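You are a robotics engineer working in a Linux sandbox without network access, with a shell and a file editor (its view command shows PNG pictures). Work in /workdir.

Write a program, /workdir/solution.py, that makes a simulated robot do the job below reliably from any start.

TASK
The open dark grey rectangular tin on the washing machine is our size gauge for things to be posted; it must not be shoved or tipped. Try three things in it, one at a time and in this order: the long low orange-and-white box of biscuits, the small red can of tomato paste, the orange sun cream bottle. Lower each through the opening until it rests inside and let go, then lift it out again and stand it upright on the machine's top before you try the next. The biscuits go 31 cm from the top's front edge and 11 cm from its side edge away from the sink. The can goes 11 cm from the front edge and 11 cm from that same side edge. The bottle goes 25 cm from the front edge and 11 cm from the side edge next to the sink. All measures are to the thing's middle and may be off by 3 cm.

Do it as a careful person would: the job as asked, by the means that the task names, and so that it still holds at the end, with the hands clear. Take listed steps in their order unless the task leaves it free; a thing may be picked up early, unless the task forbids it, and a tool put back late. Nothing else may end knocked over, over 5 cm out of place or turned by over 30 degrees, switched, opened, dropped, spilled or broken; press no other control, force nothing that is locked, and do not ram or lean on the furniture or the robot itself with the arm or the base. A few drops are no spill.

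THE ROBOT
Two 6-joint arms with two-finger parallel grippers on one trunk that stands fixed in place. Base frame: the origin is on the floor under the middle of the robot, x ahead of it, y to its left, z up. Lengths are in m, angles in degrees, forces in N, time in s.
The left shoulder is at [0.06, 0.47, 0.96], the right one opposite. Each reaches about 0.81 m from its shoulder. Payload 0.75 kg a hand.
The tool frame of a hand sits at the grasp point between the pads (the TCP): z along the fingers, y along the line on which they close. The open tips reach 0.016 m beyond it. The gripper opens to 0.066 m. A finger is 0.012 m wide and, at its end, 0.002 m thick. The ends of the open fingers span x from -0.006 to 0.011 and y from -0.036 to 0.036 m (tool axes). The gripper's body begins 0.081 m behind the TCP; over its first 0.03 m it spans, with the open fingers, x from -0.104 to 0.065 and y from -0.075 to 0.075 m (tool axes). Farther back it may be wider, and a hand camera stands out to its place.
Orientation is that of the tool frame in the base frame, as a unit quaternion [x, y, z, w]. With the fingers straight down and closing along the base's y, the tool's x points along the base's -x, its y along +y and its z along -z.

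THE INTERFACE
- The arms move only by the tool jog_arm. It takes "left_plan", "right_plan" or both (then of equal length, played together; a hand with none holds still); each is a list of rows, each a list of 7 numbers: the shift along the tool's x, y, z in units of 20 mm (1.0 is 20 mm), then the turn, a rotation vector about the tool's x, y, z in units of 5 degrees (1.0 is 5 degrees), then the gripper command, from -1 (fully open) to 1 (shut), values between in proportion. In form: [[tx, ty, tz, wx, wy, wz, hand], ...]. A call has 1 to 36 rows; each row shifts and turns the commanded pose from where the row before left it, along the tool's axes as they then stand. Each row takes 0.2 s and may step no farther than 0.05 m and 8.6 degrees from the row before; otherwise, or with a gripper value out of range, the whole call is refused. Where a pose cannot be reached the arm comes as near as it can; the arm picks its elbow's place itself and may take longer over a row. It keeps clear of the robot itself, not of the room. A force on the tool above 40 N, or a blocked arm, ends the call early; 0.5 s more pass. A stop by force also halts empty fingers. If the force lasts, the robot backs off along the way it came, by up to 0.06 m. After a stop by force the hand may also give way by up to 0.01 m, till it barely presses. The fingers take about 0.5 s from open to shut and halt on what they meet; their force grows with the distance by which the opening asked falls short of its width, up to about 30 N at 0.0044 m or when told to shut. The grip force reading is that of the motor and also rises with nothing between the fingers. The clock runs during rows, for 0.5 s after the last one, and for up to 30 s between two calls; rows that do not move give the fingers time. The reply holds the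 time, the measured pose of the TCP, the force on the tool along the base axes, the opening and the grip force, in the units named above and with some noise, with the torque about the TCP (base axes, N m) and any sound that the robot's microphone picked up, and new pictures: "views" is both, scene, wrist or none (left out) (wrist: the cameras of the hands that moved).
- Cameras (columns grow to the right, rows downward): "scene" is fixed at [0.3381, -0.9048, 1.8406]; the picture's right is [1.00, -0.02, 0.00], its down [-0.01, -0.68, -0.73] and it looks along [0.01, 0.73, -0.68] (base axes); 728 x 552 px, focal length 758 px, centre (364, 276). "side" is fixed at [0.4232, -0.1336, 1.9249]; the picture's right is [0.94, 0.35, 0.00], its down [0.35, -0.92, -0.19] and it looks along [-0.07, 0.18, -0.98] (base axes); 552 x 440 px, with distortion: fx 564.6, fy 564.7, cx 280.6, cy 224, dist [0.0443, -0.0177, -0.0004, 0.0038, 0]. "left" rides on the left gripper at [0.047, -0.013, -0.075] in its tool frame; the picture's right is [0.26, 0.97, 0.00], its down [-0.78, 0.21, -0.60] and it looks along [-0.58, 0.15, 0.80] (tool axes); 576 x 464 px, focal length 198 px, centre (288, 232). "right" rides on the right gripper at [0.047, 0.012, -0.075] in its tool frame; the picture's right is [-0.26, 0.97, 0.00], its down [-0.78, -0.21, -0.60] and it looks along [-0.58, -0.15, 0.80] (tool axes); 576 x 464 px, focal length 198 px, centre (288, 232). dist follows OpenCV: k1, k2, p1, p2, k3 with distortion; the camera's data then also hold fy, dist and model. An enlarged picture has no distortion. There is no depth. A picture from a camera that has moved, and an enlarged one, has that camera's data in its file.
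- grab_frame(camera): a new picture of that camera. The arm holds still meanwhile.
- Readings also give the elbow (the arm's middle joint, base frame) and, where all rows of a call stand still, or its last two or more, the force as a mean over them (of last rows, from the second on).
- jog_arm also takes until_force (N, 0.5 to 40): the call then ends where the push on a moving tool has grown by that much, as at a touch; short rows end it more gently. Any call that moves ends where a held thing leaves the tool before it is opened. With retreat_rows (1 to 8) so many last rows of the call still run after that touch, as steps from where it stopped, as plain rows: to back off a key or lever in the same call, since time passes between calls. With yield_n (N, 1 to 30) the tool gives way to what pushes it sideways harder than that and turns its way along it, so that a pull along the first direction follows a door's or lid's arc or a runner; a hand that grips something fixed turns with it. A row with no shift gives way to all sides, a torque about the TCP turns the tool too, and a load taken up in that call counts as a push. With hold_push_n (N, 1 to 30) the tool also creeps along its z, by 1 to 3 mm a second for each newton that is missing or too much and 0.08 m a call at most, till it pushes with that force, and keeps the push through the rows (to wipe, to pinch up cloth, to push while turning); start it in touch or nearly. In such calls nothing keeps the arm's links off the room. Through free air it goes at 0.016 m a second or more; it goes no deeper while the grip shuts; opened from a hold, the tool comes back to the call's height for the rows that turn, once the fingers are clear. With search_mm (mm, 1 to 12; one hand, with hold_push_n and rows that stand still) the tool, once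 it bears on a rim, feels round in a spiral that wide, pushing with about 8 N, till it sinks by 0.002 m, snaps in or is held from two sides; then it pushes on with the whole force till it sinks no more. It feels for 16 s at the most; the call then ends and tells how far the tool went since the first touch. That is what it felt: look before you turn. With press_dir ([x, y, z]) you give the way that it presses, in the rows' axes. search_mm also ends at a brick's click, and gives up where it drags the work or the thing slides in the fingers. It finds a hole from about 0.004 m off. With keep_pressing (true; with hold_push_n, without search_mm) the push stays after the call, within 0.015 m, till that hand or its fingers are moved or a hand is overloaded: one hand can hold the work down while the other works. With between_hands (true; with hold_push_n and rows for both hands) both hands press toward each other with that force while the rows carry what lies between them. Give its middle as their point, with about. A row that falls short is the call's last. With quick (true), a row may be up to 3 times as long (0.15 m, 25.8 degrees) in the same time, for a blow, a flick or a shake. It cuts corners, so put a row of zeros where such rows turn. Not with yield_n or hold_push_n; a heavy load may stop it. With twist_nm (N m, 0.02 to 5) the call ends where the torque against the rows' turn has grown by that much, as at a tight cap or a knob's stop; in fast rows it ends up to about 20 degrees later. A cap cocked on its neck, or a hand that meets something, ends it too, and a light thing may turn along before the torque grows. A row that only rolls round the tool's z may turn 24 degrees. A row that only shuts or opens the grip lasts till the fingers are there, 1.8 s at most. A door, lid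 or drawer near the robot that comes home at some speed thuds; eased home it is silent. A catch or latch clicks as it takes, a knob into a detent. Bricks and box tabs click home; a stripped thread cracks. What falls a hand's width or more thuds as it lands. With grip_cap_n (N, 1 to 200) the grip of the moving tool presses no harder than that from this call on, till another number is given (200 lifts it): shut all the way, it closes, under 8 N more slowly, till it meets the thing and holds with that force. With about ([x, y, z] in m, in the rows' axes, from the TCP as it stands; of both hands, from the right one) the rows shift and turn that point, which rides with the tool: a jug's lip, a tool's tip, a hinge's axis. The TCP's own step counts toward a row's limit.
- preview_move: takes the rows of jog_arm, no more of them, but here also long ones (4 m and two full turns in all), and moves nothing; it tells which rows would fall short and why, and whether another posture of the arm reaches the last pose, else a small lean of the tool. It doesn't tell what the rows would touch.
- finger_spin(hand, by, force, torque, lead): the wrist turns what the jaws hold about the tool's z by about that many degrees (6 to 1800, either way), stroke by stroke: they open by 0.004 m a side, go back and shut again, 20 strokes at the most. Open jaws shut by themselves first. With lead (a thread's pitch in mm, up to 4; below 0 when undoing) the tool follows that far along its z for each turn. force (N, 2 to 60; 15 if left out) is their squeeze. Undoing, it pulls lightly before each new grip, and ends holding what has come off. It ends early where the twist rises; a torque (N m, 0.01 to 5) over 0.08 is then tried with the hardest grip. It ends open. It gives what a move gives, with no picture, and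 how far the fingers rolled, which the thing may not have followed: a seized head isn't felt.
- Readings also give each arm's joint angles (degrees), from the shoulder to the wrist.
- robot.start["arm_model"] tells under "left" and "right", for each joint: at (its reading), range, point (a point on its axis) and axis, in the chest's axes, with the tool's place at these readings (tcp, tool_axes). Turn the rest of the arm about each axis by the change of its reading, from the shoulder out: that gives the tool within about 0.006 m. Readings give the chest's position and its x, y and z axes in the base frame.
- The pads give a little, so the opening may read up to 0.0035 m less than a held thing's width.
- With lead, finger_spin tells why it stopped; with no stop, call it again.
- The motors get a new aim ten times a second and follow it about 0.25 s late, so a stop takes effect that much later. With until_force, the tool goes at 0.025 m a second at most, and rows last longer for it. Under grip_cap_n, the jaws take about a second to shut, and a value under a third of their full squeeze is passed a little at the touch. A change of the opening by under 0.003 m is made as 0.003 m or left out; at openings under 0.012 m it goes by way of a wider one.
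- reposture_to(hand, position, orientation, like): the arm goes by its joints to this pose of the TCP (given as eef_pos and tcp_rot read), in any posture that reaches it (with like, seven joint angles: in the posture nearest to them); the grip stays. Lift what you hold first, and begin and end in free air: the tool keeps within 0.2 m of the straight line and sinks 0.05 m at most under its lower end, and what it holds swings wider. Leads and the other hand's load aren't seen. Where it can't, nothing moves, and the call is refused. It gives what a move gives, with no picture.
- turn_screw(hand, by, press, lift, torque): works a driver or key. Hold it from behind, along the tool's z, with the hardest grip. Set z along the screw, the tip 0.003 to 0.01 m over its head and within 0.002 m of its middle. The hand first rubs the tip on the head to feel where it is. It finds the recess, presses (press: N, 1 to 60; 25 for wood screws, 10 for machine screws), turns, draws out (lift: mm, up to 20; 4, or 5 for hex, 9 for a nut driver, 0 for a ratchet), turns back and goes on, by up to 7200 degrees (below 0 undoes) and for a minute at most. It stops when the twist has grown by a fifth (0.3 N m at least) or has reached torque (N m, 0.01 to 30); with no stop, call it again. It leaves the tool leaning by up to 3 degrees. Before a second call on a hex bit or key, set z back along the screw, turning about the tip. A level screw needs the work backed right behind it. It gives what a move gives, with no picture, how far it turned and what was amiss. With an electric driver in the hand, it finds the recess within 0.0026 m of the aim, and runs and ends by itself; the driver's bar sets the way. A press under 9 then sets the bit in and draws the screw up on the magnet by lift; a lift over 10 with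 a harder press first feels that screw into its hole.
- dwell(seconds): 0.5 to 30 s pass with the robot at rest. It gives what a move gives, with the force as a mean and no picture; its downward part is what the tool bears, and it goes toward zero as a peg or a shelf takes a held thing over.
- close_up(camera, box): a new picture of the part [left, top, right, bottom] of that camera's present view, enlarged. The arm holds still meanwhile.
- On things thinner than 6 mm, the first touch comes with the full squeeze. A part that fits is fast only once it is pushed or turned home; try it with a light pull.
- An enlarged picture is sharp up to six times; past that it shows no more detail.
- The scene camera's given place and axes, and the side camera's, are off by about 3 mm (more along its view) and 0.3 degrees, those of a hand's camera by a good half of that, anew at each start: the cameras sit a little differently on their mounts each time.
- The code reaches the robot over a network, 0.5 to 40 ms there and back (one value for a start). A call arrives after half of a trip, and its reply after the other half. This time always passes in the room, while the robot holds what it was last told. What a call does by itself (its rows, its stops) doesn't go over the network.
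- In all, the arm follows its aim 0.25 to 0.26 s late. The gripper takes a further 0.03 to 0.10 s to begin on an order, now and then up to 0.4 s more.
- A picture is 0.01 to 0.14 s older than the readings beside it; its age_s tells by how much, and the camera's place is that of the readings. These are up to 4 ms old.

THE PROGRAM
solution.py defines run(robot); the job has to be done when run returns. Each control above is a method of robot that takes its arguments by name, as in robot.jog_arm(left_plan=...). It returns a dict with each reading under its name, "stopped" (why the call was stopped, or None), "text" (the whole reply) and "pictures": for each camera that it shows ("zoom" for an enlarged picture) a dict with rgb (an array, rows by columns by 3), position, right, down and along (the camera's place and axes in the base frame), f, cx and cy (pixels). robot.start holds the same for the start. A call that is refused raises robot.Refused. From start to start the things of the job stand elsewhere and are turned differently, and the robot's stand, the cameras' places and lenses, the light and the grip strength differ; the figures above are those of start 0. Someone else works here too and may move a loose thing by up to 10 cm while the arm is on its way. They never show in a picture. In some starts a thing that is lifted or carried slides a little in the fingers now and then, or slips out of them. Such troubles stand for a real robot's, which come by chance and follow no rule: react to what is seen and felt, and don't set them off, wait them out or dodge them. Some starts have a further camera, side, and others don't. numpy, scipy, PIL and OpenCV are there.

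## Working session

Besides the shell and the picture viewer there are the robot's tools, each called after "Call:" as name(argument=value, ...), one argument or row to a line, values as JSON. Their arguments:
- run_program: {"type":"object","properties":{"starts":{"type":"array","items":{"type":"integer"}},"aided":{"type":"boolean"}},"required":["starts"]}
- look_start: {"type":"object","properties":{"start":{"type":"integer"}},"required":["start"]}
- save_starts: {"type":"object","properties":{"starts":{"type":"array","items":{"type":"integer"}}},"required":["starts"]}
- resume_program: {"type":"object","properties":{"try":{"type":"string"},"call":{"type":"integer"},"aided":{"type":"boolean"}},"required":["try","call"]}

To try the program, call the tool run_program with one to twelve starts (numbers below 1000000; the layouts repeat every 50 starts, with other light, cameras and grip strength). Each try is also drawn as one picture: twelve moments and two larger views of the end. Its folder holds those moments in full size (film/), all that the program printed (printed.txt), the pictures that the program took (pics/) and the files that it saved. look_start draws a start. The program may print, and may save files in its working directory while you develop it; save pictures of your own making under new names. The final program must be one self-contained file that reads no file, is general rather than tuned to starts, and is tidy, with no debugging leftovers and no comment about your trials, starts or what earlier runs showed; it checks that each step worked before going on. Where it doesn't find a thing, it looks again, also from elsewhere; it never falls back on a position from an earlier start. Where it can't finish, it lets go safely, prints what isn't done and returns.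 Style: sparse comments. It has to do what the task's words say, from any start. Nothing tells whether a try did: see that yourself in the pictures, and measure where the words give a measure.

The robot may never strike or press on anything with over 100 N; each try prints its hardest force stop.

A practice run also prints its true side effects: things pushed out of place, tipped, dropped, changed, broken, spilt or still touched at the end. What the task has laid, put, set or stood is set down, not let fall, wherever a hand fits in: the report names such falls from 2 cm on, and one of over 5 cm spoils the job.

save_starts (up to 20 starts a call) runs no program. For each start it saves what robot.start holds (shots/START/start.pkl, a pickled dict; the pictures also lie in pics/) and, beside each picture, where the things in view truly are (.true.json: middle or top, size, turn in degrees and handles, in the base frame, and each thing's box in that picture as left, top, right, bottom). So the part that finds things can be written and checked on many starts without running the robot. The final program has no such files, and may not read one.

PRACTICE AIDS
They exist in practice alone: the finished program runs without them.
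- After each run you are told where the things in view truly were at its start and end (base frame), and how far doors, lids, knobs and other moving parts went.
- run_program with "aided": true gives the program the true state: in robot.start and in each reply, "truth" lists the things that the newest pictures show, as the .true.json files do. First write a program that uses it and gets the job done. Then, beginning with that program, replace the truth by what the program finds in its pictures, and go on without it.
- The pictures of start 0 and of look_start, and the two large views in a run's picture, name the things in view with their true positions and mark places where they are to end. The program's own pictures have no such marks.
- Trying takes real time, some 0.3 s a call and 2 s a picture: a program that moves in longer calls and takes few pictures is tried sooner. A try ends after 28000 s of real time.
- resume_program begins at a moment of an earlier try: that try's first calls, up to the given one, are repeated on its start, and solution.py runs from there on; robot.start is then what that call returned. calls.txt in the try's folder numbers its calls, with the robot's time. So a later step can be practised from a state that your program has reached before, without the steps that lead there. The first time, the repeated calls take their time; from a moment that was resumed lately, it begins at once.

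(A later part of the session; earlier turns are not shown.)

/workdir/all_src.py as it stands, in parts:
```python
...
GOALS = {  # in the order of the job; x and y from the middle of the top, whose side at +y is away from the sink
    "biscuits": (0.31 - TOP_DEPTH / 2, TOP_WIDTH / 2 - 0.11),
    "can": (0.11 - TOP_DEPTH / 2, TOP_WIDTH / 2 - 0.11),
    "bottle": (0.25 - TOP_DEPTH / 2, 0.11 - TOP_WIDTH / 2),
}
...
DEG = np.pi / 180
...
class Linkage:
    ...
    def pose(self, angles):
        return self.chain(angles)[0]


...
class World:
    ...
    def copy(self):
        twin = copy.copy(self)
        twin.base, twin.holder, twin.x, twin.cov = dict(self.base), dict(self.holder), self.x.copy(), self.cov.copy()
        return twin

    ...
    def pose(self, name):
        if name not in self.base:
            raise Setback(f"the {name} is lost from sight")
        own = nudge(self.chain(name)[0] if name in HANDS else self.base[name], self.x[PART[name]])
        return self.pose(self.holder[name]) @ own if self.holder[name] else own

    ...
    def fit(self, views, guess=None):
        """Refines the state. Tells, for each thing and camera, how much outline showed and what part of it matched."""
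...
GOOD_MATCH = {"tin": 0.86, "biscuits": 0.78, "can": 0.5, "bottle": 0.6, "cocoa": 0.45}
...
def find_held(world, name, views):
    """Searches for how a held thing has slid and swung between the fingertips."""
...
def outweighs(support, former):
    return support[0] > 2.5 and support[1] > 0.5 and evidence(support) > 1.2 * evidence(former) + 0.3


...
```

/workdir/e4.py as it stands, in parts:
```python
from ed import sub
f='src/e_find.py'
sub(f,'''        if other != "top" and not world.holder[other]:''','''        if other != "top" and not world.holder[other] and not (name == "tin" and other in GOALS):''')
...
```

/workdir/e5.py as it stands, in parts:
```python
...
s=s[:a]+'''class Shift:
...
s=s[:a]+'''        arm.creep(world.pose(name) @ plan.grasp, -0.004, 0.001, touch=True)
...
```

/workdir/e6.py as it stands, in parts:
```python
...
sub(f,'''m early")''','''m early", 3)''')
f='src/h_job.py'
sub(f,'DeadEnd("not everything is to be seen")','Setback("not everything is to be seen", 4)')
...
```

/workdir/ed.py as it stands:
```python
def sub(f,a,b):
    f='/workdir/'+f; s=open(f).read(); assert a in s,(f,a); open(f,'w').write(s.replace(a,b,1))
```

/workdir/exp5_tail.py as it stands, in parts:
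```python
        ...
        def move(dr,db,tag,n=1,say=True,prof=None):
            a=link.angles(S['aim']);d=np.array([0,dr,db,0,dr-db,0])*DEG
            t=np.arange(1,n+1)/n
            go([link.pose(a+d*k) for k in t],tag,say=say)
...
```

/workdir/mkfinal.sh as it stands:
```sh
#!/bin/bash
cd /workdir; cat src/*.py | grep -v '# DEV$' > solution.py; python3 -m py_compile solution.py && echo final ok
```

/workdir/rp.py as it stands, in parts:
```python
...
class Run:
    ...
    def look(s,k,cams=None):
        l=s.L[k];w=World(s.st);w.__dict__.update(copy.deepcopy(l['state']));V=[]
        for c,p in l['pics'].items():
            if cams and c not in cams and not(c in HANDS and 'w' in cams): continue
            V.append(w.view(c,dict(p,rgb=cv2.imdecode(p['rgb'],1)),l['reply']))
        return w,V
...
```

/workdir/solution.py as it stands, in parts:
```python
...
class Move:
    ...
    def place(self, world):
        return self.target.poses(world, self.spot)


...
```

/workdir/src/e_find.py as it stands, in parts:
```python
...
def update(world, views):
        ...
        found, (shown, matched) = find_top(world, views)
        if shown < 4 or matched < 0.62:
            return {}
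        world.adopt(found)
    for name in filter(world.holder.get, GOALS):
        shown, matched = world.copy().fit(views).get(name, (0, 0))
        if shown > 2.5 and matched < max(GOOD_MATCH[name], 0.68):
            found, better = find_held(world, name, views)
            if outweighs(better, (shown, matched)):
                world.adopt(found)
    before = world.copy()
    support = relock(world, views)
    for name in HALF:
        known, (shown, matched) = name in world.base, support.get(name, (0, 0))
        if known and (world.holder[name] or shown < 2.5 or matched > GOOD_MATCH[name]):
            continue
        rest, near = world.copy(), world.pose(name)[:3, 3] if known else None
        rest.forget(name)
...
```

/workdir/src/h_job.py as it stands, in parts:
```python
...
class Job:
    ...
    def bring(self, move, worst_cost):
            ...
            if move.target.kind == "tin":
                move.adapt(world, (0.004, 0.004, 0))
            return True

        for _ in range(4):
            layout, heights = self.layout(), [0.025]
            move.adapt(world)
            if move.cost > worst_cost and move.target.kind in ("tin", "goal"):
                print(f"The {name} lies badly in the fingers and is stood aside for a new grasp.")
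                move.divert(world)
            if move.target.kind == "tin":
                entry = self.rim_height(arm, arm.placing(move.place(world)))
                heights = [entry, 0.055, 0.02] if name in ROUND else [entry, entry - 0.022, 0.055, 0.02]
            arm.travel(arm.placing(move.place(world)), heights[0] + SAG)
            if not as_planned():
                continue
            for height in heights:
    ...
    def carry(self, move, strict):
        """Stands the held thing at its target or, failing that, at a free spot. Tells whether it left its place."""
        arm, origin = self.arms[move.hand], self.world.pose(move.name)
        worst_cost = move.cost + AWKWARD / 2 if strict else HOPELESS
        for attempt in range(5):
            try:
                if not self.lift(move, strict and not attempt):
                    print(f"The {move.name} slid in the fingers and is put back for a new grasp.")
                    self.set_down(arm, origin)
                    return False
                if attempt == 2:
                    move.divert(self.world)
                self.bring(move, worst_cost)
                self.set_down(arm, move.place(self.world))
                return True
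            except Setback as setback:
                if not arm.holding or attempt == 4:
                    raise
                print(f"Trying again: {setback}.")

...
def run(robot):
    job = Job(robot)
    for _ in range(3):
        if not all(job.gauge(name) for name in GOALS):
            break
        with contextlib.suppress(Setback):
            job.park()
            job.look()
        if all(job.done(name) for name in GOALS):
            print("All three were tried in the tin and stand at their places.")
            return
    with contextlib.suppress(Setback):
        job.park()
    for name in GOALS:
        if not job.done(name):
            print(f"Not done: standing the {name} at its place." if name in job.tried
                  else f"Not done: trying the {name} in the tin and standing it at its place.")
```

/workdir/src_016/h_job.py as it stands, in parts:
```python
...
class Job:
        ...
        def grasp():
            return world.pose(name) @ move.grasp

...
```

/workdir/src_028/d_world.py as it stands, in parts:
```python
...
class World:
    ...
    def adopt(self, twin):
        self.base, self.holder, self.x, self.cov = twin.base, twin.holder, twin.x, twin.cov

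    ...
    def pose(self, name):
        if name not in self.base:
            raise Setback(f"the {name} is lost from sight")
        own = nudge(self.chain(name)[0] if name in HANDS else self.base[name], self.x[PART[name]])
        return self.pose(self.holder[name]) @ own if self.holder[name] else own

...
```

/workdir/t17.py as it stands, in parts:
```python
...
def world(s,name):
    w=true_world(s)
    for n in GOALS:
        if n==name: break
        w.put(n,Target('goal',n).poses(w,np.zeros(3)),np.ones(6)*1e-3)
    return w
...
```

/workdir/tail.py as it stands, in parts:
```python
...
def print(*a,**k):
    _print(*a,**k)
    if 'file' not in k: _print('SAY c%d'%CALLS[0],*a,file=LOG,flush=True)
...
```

```bash
cd /workdir && cat rp.py | head -50; cat > t27.py <<'EOF'
import rp
from rp import *
import glob,sys
np.set_printoptions(precision=0,suppress=True,linewidth=200)
for d in sorted(sum((glob.glob('/workdir/runs/%s*'%p) for p in sys.argv[1:]),[])):
    d=d.split('/')[-1]; R=Run(d)
    for k,L in enumerate(R.L):
        held=[n for n in GOALS if L['state']['holder'].get(n)]
        if not held: continue
        n=held[0]; w,V=R.look(k); T=L['true']
        a=w.copy(); s=a.fit(V).get(n,(0,0))
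        if s[0]>2.5 and s[1]<max(GOOD_MATCH[n],0.68):
            f,b=find_held(w,n,V); ok=outweighs(b,s); f.fit(V)
            def e(w): 
                P=w.pose(n); return '%s %.0f/%.0f'%((P[:3,3]-T[n]['centre']-w.pose('tin')[:3,3]+T['tin']['centre'])*1e3,np.arccos(min(P[2,2],1))/DEG,T[n].get('tilt',0))
            print(d,k,n,'%.1f/%.2f'%s,e(a),'->','%.1f/%.2f'%b,e(f),'ADOPT' if ok else '',flush=True)
EOF
export OMP_NUM_THREADS=1 OPENBLAS_NUM_THREADS=1
(timeout 560 python3 t27.py 029 > o1.txt 2>&1 &) ; timeout 560 python3 t27.py 028 > o2.txt 2>&1; sleep 5; cat o1.txt o2.txt
```

```text
from dev import *
import sys
class Run:
    def __init__(s,d):
        s.dir=glob.glob(f'/workdir/runs/{d}*')[0]; s.st,s.L=pickle.load(open(s.dir+'/looks.pkl','rb'))
    def look(s,k,cams=None):
        l=s.L[k];w=World(s.st);w.__dict__.update(copy.deepcopy(l['state']));V=[]
        for c,p in l['pics'].items():
            if cams and c not in cams and not(c in HANDS and 'w' in cams): continue
            V.append(w.view(c,dict(p,rgb=cv2.imdecode(p['rgb'],1)),l['reply']))
        return w,V
    def true(s,k): return {n:frame(t['centre'],turn(UP*t['yaw']*DEG)) for n,t in s.L[k]['true'].items()}
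def crop(w,v,name,im,size=300,half=.085):
    l=carried(inverse(w.pose(v.eye)),w.pose(name)[:3,3] if isinstance(name,str) else name);u=v.project(l);r=int(min(half*v.f/l[2],230))
    return cv2.resize(cv2.getRectSubPix(im,(2*r,2*r),tuple(map(float,u))),(size,size),interpolation=cv2.INTER_CUBIC),u,r
def zoomdraw(w,v,name,size=300,half=.085,dots=True):
    im=np.clip((np.maximum(v.rgb[...,::-1],0)*.85)**.7*255,0,255).astype(np.uint8)
    c,u0,r=crop(w,v,name,im,size,half);m=w.last
    for i in np.flatnonzero(m['camera']==v.camera) if dots else []:
        u=m['uv'][i]+m['normals'][i]*(m['jacobian'][i]@m['step']); l=m['like'][i].sum()
        cv2.circle(c,tuple(np.round((((u-u0)/r+1)*size/2-.5)*8).astype(int)),8,(0,255,0) if l>.5 else (0,0,255),-1,cv2.LINE_AA,3)
    return c
if __name__=='__main__':
    R=Run(sys.argv[1]);ims=[]
    for k in eval(sys.argv[2]):
        w,V=R.look(k);sup=w.fit(V);print(k,{n:'%.0f/%.2f'%s for n,s in sup.items()})
        if len(sys.argv)>3:
            n=sys.argv[3];n=n if n in w.base else R.true(k)[n][:3,3]
            ims+=[zoomdraw(w,v,n,half=.06 if sys.argv[3]=='can' else .11) for v in V]+[np.zeros((300,300,3),np.uint8)]*(3-len(V))
        else: ims+=[cv2.resize(draw(w,v),(560,440)) for v in V]+[np.zeros((440,560,3),np.uint8)]*(3-len(V))
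    mont(ims,'v/a.png',6 if len(sys.argv)>3 and len(ims)>6 else 3)
029_start115 16 biscuits 19.9/0.72 [0. 1. 1.] 13/14 -> 19.9/0.72 [0. 1. 1.] 13/14 
029_start115 27 biscuits 17.4/0.73 [0. 0. 0.] 8/8 -> 17.5/0.74 [0. 0. 0.] 7/8 
029_start115 80 bottle 7.6/0.63 [-1. -1. -0.] 1/0 -> 7.4/0.64 [-1. -2. -1.] 2/0 
029_start119 11 biscuits 18.3/0.72 [ 1. -0. -1.] 6/7 -> 18.2/0.72 [ 1.  0. -1.] 7/7 
029_start119 67 bottle 10.5/0.55 [-1.  1. -0.] 0/1 -> 10.6/0.55 [-1.  1. -0.] 0/1 
029_start119 68 bottle 10.8/0.67 [1. 1. 1.] 7/7 -> 10.8/0.67 [1. 1. 1.] 7/7 
029_start119 70 bottle 9.3/0.61 [ 0.  1. -0.] 1/1 -> 9.3/0.62 [ 0.  1. -0.] 1/1 
029_start119 71 bottle 7.8/0.48 [ 1.  1. -0.] 1/1 -> 7.5/0.49 [ 1.  1. -0.] 1/1 
029_start119 72 bottle 6.9/0.49 [ 0.  1. -0.] 2/1 -> 6.6/0.51 [ 0.  1. -0.] 2/1 
029_start119 77 bottle 7.7/0.60 [ 1.  1. -0.] 1/0 -> 7.7/0.60 [ 1.  1. -0.] 1/0 
029_start119 79 bottle 11.2/0.60 [-0.  0.  0.] 1/1 -> 11.2/0.59 [-0.  0.  0.] 1/1 
029_start119 80 bottle 9.0/0.47 [ 0.  0. -1.] 1/0 -> 9.0/0.47 [ 0.  0. -1.] 1/0 
029_start119 81 bottle 8.7/0.36 [-0.  0. -1.] 0/0 -> 3.4/0.40 [22. 15. -0.] 56/0 
029_start61 47 bottle 5.4/0.46 [ 1. -1. -0.] 0/0 -> 2.9/0.69 [ 3. -4.  9.] 37/0 ADOPT
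029_start61 48 bottle 9.2/0.31 [-10.  -3.  -1.] 12/47 -> 13.5/0.72 [ 0. -1.  1.] 47/47 ADOPT
029_start61 52 bottle 8.5/0.60 [ 1.  0. -1.] 3/3 -> 8.5/0.62 [ 1.  0. -2.] 3/3 
029_start61 53 bottle 7.7/0.56 [ 1. -0. -2.] 2/1 -> 7.8/0.56 [ 1.  0. -2.] 2/1 
029_start61 58 bottle 8.2/0.61 [ 0. -0. -0.] 0/1 -> 8.2/0.62 [ 0.  0. -0.] 0/1 
029_start61 60 bottle 10.3/0.59 [-1. -0.  1.] 2/2 -> 10.3/0.59 [-0. -0.  0.] 2/2 
029_start61 61 bottle 6.8/0.42 [ 1. -1. -0.] 3/3 -> 7.1/0.42 [ 0. -1. -4.] 7/3 
029_start61 62 bottle 6.1/0.41 [ 1. -0. -1.] 2/1 -> 6.6/0.42 [ 0. -1. -4.] 6/1 
029_start61 63 bottle 5.9/0.42 [ 0. -1. -1.] 1/1 -> 5.9/0.42 [ 0. -1. -1.] 1/1 
029_start68 12 biscuits 10.5/0.75 [ 1. -4. -1.] 2/0 -> 9.5/0.84 [ 0. -1. -1.] 3/0 
029_start68 67 bottle 8.7/0.64 [1. 0. 1.] 1/2 -> 8.6/0.64 [1. 0. 1.] 1/2 
029_start68 68 bottle 8.6/0.57 [ 2.  1. -0.] 0/1 -> 8.8/0.57 [ 2.  1. -0.] 0/1 
029_start69 87 bottle 14.2/0.55 [-2.  0. -0.] 1/0 -> 14.3/0.56 [-2.  0. -0.] 1/0 
029_start69 94 bottle 14.5/0.54 [-2.  1. -0.] 1/0 -> 14.6/0.54 [-2.  1. -0.] 1/0 
029_start69 97 bottle 12.8/0.68 [0. 1. 1.] 1/0 -> 12.8/0.68 [1. 1. 1.] 1/0 
029_start69 98 bottle 11.0/0.53 [1. 1. 0.] 2/1 -> 11.3/0.53 [1. 1. 0.] 2/1 
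029_start69 99 bottle 9.9/0.50 [ 0.  0. -0.] 1/0 -> 10.0/0.52 [ 0.  0. -0.] 1/0 
029_start69 104 bottle 11.3/0.58 [0. 1. 1.] 1/0 -> 11.2/0.58 [0. 1. 1.] 1/0 
029_start69 106 bottle 15.4/0.62 [-0. -1.  1.] 1/1 -> 15.3/0.61 [-1. -1.  1.] 1/1 
029_start69 107 bottle 12.9/0.46 [-0. -1. -0.] 1/1 -> 12.8/0.47 [-0. -1. -0.] 1/1 
029_start69 108 bottle 12.3/0.39 [-0. -1. -1.] 0/1 -> 12.2/0.40 [-0. -1. -1.] 0/1 
029_start83 55 bottle 12.7/0.44 [-0. -1.  0.] 1/0 -> 12.8/0.44 [-0. -1.  0.] 1/0 
029_start83 59 bottle 8.1/0.61 [ 1.  1. -1.] 3/2 -> 8.0/0.61 [ 1.  1. -1.] 3/2 
029_start83 60 bottle 7.3/0.55 [ 1.  1. -0.] 2/1 -> 7.3/0.55 [ 1.  1. -0.] 2/1 
029_start83 65 bottle 8.2/0.66 [1. 1. 0.] 1/0 -> 8.2/0.65 [2. 1. 0.] 1/0 
029_start83 68 bottle 8.8/0.49 [ 0. -1.  0.] 1/1 -> 8.9/0.49 [ 1. -1.  0.] 1/1 
029_start83 69 bottle 8.0/0.43 [ 1. -1. -0.] 0/1 -> 8.0/0.43 [ 0. -1. -1.] 1/1 
029_start85 82 bottle 6.7/0.59 [ 0. -0. -0.] 4/3 -> 6.8/0.59 [ 0.  0. -0.] 3/3 
029_start85 83 bottle 5.7/0.54 [-0. -0. -0.] 1/1 -> 5.6/0.59 [-0. -0. -0.] 2/1 
029_start86 45 bottle 11.1/0.66 [-1. -0. -1.] 1/0 -> 11.1/0.66 [-1. -0. -1.] 1/0 
029_start86 50 bottle 7.3/0.68 [ 1.  0. -1.] 1/0 -> 7.2/0.71 [ 0.  0. -1.] 1/0 
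029_start86 59 bottle 9.5/0.67 [-0. -2. -2.] 0/1 -> 9.6/0.67 [-1. -2. -3.] 2/1 
028_start50 38 can 5.9/0.64 [ 1.  1. -1.] 0/1 -> 7.4/0.61 [ 0.  1. -2.] 1/1 
028_start50 44 bottle 9.7/0.57 [-1.  0. -0.] 1/1 -> 9.7/0.57 [-1.  0. -0.] 1/1 
028_start50 46 bottle 11.2/0.62 [ 0.  1. -1.] 1/1 -> 11.2/0.64 [ 1.  2. -1.] 1/1 
028_start50 47 bottle 9.1/0.59 [ 0.  1. -1.] 2/1 -> 9.4/0.59 [ 1.  3. -3.] 3/1 
028_start50 48 bottle 7.4/0.57 [ 1.  1. -1.] 2/2 -> 7.5/0.56 [ 1.  2. -2.] 2/2 
028_start50 49 bottle 6.8/0.61 [-0.  1. -0.] 2/1 -> 6.8/0.60 [-0.  1. -1.] 2/1 
028_start50 54 bottle 7.3/0.48 [ 1.  1. -1.] 0/0 -> 7.5/0.50 [ 1.  2. -3.] 1/0 
028_start50 55 bottle 10.5/0.64 [ 1.  1. -1.] 3/4 -> 10.6/0.63 [ 1.  2. -1.] 3/4 
028_start50 56 bottle 9.5/0.57 [ 0.  2. -0.] 2/1 -> 9.5/0.56 [ 0.  2. -0.] 2/1 
028_start50 57 bottle 9.8/0.51 [-0.  0. -1.] 1/1 -> 9.8/0.51 [-0.  1. -1.] 1/1 
028_start50 58 bottle 9.6/0.47 [-0.  1. -2.] 0/0 -> 9.6/0.47 [-0.  1. -2.] 0/0 
028_start51 10 biscuits 10.9/0.78 [-2. -0. -1.] 1/1 -> 11.3/0.77 [-3. -6. -3.] 2/1 
028_start51 36 can 3.9/0.67 [-2.  0. -1.] 1/2 -> 3.8/0.81 [-0.  1.  1.] 4/2 
028_start51 45 can 4.4/0.66 [ 1.  2. -1.] 1/2 -> 8.0/0.59 [ 1.  2. -1.] 1/2 
028_start51 52 bottle 12.9/0.65 [-1. -0. -0.] 0/0 -> 12.8/0.66 [-1. -1. -0.] 0/0 
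028_start51 57 bottle 7.9/0.62 [-0. -0. -1.] 1/0 -> 7.9/0.62 [-0. -0. -1.] 1/0 
028_start51 65 bottle 13.3/0.67 [-1. -1.  1.] 1/1 -> 13.2/0.68 [-1. -1.  1.] 1/1 
028_start51 66 bottle 12.9/0.65 [-1. -1.  1.] 0/0 -> 13.0/0.65 [-1. -1.  1.] 0/0 
028_start54 46 bottle 11.3/0.66 [ 0. -2.  1.] 1/1 -> 11.3/0.67 [ 0. -2.  1.] 1/1 
028_start54 56 bottle 11.1/0.64 [-0.  1. -0.] 1/0 -> 11.2/0.64 [-0.  1. -0.] 1/0 
028_start54 60 bottle 12.5/0.65 [1. 1. 1.] 0/1 -> 12.5/0.65 [1. 1. 1.] 0/1 
028_start57 7 biscuits 18.5/0.78 [ 0. -0. -0.] 11/9 -> 18.4/0.78 [ 0. -0. -1.] 11/9 
028_start57 9 biscuits 15.4/0.73 [ 0.  1. -1.] 2/2 -> 13.8/0.83 [ 0.  2. -2.] 2/2 
028_start57 17 biscuits 17.5/0.76 [ 1. -1. -1.] 9/7 -> 17.3/0.77 [ 1. -1. -1.] 10/7 
028_start57 47 can 8.2/0.68 [-0. -0. -2.] 1/0 -> 8.9/0.75 [-0. -1. -3.] 2/0 ADOPT
028_start57 56 bottle 8.4/0.63 [ 1. -1. -0.] 1/0 -> 8.4/0.62 [ 1. -1. -0.] 1/0 
028_start57 57 bottle 7.4/0.55 [ 0. -2.  0.] 0/0 -> 7.5/0.57 [ 0. -2.  0.] 1/0 
028_start57 62 bottle 9.1/0.67 [ 0. -1.  0.] 0/0 -> 9.0/0.68 [ 0. -1.  0.] 0/0 
028_start57 64 bottle 11.8/0.62 [-1. -1.  1.] 7/7 -> 11.9/0.62 [-0. -2.  1.] 6/7 
028_start57 65 bottle 9.1/0.66 [-1. -2.  0.] 1/0 -> 8.8/0.68 [-1. -2.  0.] 1/0 
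028_start57 66 bottle 7.8/0.59 [ 0. -3. -0.] 1/1 -> 7.8/0.60 [ 0. -3. -0.] 0/1 
028_start65 7 biscuits 16.3/0.73 [-0.  0.  0.] 16/15 -> 14.4/0.80 [-0.  1.  1.] 17/15 
028_start65 52 bottle 10.5/0.62 [-0. -2. -0.] 1/0 -> 10.3/0.61 [ 0. -2. -0.] 2/0 
028_start65 57 bottle 7.5/0.67 [ 0.  0. -0.] 2/1 -> 7.4/0.68 [ 0.  0. -0.] 2/1 
028_start65 65 bottle 10.0/0.62 [-0. -0. -1.] 0/1 -> 10.1/0.62 [-0. -0. -1.] 0/1 
028_start65 66 bottle 8.9/0.51 [ 0. -1. -2.] 1/0 -> 8.9/0.52 [ 0. -1. -2.] 1/0 
028_start68 9 biscuits 16.7/0.50 [-1. -5.  5.] 6/35 -> 12.8/0.86 [ 0.  8. -0.] 35/35 ADOPT
028_start68 10 biscuits 15.2/0.66 [-2.  6.  5.] 9/45 -> 13.7/0.91 [-0.  7. -0.] 44/45 ADOPT
028_start68 11 biscuits 15.1/0.67 [-0.  6.  7.] 9/42 -> 14.6/0.87 [ 1.  8. -0.] 43/42 ADOPT
028_start68 12 biscuits 15.0/0.66 [-1.  5.  8.] 8/42 -> 13.6/0.90 [0. 6. 0.] 42/42 ADOPT
028_start68 13 biscuits 15.2/0.65 [-0.  5.  8.] 8/43 -> 14.0/0.88 [ 1.  7. -0.] 42/43 ADOPT
028_start68 14 biscuits 12.0/0.60 [-1.  5.  7.] 4/46 -> 10.7/0.84 [ 0.  7. -2.] 49/46 ADOPT
028_start68 15 biscuits 15.2/0.57 [-3.  2. 17.] 20/47 -> 14.9/0.87 [ 0.  6. -1.] 45/47 ADOPT
028_start68 16 biscuits 13.7/0.52 [-3.  2. 18.] 17/50 -> 12.1/0.75 [-1.  4.  9.] 34/50 ADOPT
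028_start68 17 biscuits 12.6/0.50 [-2.  3. 18.] 13/53 -> 11.0/0.77 [  2.  12. -11.] 42/53 ADOPT
028_start68 18 biscuits 12.6/0.51 [-2.  2. 18.] 15/52 -> 12.1/0.81 [-0.  6. -1.] 50/52 ADOPT
028_start68 19 biscuits 15.5/0.27 [ 2. 12. 17.] 2/17 -> 17.3/0.91 [ 2.  8. -1.] 17/17 ADOPT
028_start68 37 biscuits 13.5/0.78 [ 0. -0. -1.] 2/1 -> 13.7/0.76 [ 0.  0. -1.] 2/1 
028_start68 51 can 4.0/0.57 [ 1.  1. -2.] 2/3 -> 5.0/0.59 [ 1.  1. -2.] 1/3 
028_start68 58 can 14.2/0.63 [ 1.  2. -2.] 3/2 -> 14.2/0.65 [ 1.  2. -1.] 3/2 
028_start68 59 can 13.3/0.64 [0. 1. 0.] 0/1 -> 13.8/0.66 [0. 1. 0.] 0/1 
028_start68 60 can 13.2/0.66 [0. 0. 1.] 1/0 -> 13.2/0.66 [0. 0. 1.] 1/0 
028_start68 78 bottle 8.6/0.55 [ 1.  1. -0.] 1/2 -> 9.8/0.62 [ 4.  2. -1.] 2/2 ADOPT
028_start68 79 bottle 9.4/0.57 [ 4.  2. -1.] 1/3 -> 9.7/0.53 [ 6.  2. -1.] 1/3 
028_start69 16 biscuits 19.8/0.45 [ 0.  2. 17.] 1/4 -> 20.2/0.93 [-0.  0. -2.] 4/4 ADOPT
028_start72 6 biscuits 15.2/0.74 [-2.  2.  1.] 2/0 -> 15.2/0.75 [-2.  2.  0.] 2/0 
028_start72 57 bottle 10.2/0.48 [ 2.  0. -0.] 1/0 -> 10.0/0.49 [ 2. -0. -0.] 0/0 
028_start72 61 bottle 8.1/0.61 [ 1. -1.  0.] 0/1 -> 8.0/0.63 [ 1. -0.  0.] 1/1 
028_start72 62 bottle 7.3/0.56 [ 0. -1.  0.] 2/0 -> 7.2/0.59 [ 0. -0.  0.] 2/0 
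028_start72 67 bottle 9.5/0.61 [ 0. -0.  7.] 2/0 -> 9.5/0.64 [ 0. -0.  1.] 1/0 
028_start72 69 bottle 13.1/0.58 [ 2. -2.  0.] 6/8 -> 13.1/0.59 [ 2. -2. -0.] 6/8 
028_start72 70 bottle 13.1/0.54 [ 1.  1. -1.] 1/0 -> 13.2/0.55 [ 1.  1. -1.] 1/0 
028_start72 71 bottle 12.7/0.53 [ 1.  0. -1.] 1/1 -> 12.8/0.53 [ 1.  0. -1.] 1/1 
028_start73 9 biscuits 10.3/0.77 [ 0. -1. -1.] 7/6 -> 10.4/0.77 [ 0. -1. -1.] 6/6 
028_start73 58 bottle 7.0/0.68 [-1. -3.  1.] 1/1 -> 7.0/0.69 [-0. -3.  1.] 1/1 
028_start75 57 can 6.3/0.27 [ 1.  2. 33.] 2/0 -> 9.8/0.89 [1. 1. 1.] 1/0 ADOPT
028_start75 58 can 8.4/0.48 [-1.  5. 15.] 1/4 -> 9.9/0.87 [-0.  1.  1.] 4/4 ADOPT
028_start75 78 can 6.5/0.64 [-2.  2.  6.] 1/2 -> 5.4/0.84 [-0.  2. -2.] 3/2 ADOPT
028_start75 89 bottle 7.4/0.62 [ 2. -2.  1.] 0/1 -> 7.3/0.62 [ 2. -2.  1.] 0/1 
028_start75 90 bottle 5.7/0.61 [ 2. -1.  1.] 1/1 -> 5.9/0.61 [ 2. -1.  0.] 1/1 
028_start75 98 bottle 8.5/0.63 [ 0. -1. -1.] 0/1 -> 8.6/0.62 [ 0. -1. -1.] 0/1 
028_start75 99 bottle 8.0/0.54 [-0. -1. -1.] 0/0 -> 8.2/0.53 [-1. -2. -1.] 3/0 
028_start76 66 bottle 8.0/0.60 [ 3.  2. -1.] 0/2 -> 8.0/0.61 [ 3.  2. -1.] 1/2 
028_start80 52 bottle 11.1/0.64 [ 1. -0. -1.] 1/0 -> 11.1/0.63 [ 1. -0. -1.] 1/0 
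028_start80 65 bottle 9.1/0.57 [ 1. -1. -1.] 0/1 -> 9.1/0.58 [ 1. -1. -1.] 1/1 
028_start80 66 bottle 8.1/0.53 [ 1. -1. -2.] 1/1 -> 8.3/0.54 [ 1. -1. -1.] 1/1 
```

```bash
cd /workdir && rm -rf src_029 && cp -r src src_029 && python3 - <<'EOF'
from ed import sub
sub('src/e_find.py','            if outweighs(better, (shown, matched)):\n                world.adopt(found)','            if better[0] > 4 and outweighs(better, (shown, matched)):\n                world.adopt(found)')
sub('src/h_job.py','f"The {name} lies badly in the fingers and is stood aside for a new grasp."','f"Standing the {name} aside for a better grasp."')
sub('src/h_job.py','f"The {move.name} slid in the fingers and is put back for a new grasp."','f"Putting the {move.name} back for a new grasp after a slide in the fingers."')
sub('src/h_job.py',"""f"the {arm.holding} doesn't come to rest\"""","""f"the {arm.holding} didn't come to rest\"""")
sub('src/d_world.py','f"the {name} is lost from sight"','f"lost sight of the {name}"')
sub('src/h_job.py','''            print(f"Not done: standing the {name} at its place." if name in job.tried
                  else f"Not done: trying the {name} in the tin and standing it at its place.")''','''            print(f"Not done: standing the {name} at the place asked for." if name in job.tried
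                  else f"Not done: trying the {name} in the tin, and the setting down that follows.")''')
EOF
./mkfinal.sh; awk 'length>120' solution.py | wc -l; grep -n -i -E 'DEV|trial|start [0-9]|truth|open\(|pickle' solution.py | head -20; python3 -m pyflakes solution.py 2>/dev/null | head; wc solution.py
```

```text
final ok
0
384:    """Standard deviations given in mm and degrees."""
594:            trial = self.copy()
596:            shown, matched = trial.fit([view], guess).get(view.eye, (0, 0))
597:            surprise = (trial.x - self.x) @ np.linalg.solve(self.cov, trial.x - self.x)
598:            results.append((shown * (matched - 0.5) - 0.05 * surprise, trial.x))
632:            trial = self.copy()
634:            trial.put(name, pose, doubt)
635:            shown, matched = trial.fit(views).get(name, (0, 0))
637:                best, support = trial, (shown, matched)
757:    trial, (shown, matched) = world.search(name, np.concatenate(found), views, 0.007)
758:    return trial, (shown, matched - 0.05 * leaning)  # a leaning pose has more freedom to fit by chance
766:        trial = world.copy()
767:        trial.put(name, moved @ world.pose(name), spread(10, 2, 10, 5, 10, 5), hand)
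768:        shown, matched = trial.copy().fit(views).get(name, (0, 0))
769:        results.append((trial, (shown, matched - 0.08 * abs(swing))))
 1623  9926 82664 solution.py
```

```bash
cd /workdir && sed -i 's/\btrial\b/option/g' src/*.py && grep -n '\boption\b' src/*.py | awk 'length>140' ; ./mkfinal.sh; awk 'length>120' solution.py | wc -l; tail -22 solution.py; md5sum solution.py; cp solution.py final_030.py
```

```text
final ok
0
                patience -= getattr(setback, "weight", 3)
                self.recover()
        return self.done(name)


def run(robot):
    job = Job(robot)
    for _ in range(3):
        if not all(job.gauge(name) for name in GOALS):
            break
        with contextlib.suppress(Setback):
            job.park()
            job.look()
        if all(job.done(name) for name in GOALS):
            print("All three were tried in the tin and stand at their places.")
            return
    with contextlib.suppress(Setback):
        job.park()
    for name in GOALS:
        if not job.done(name):
            print(f"Not done: standing the {name} at the place asked for." if name in job.tried
                  else f"Not done: trying the {name} in the tin, and the setting down that follows.")
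f12b6f8050e1820d0e586b39f2fdd1e7  solution.py
```

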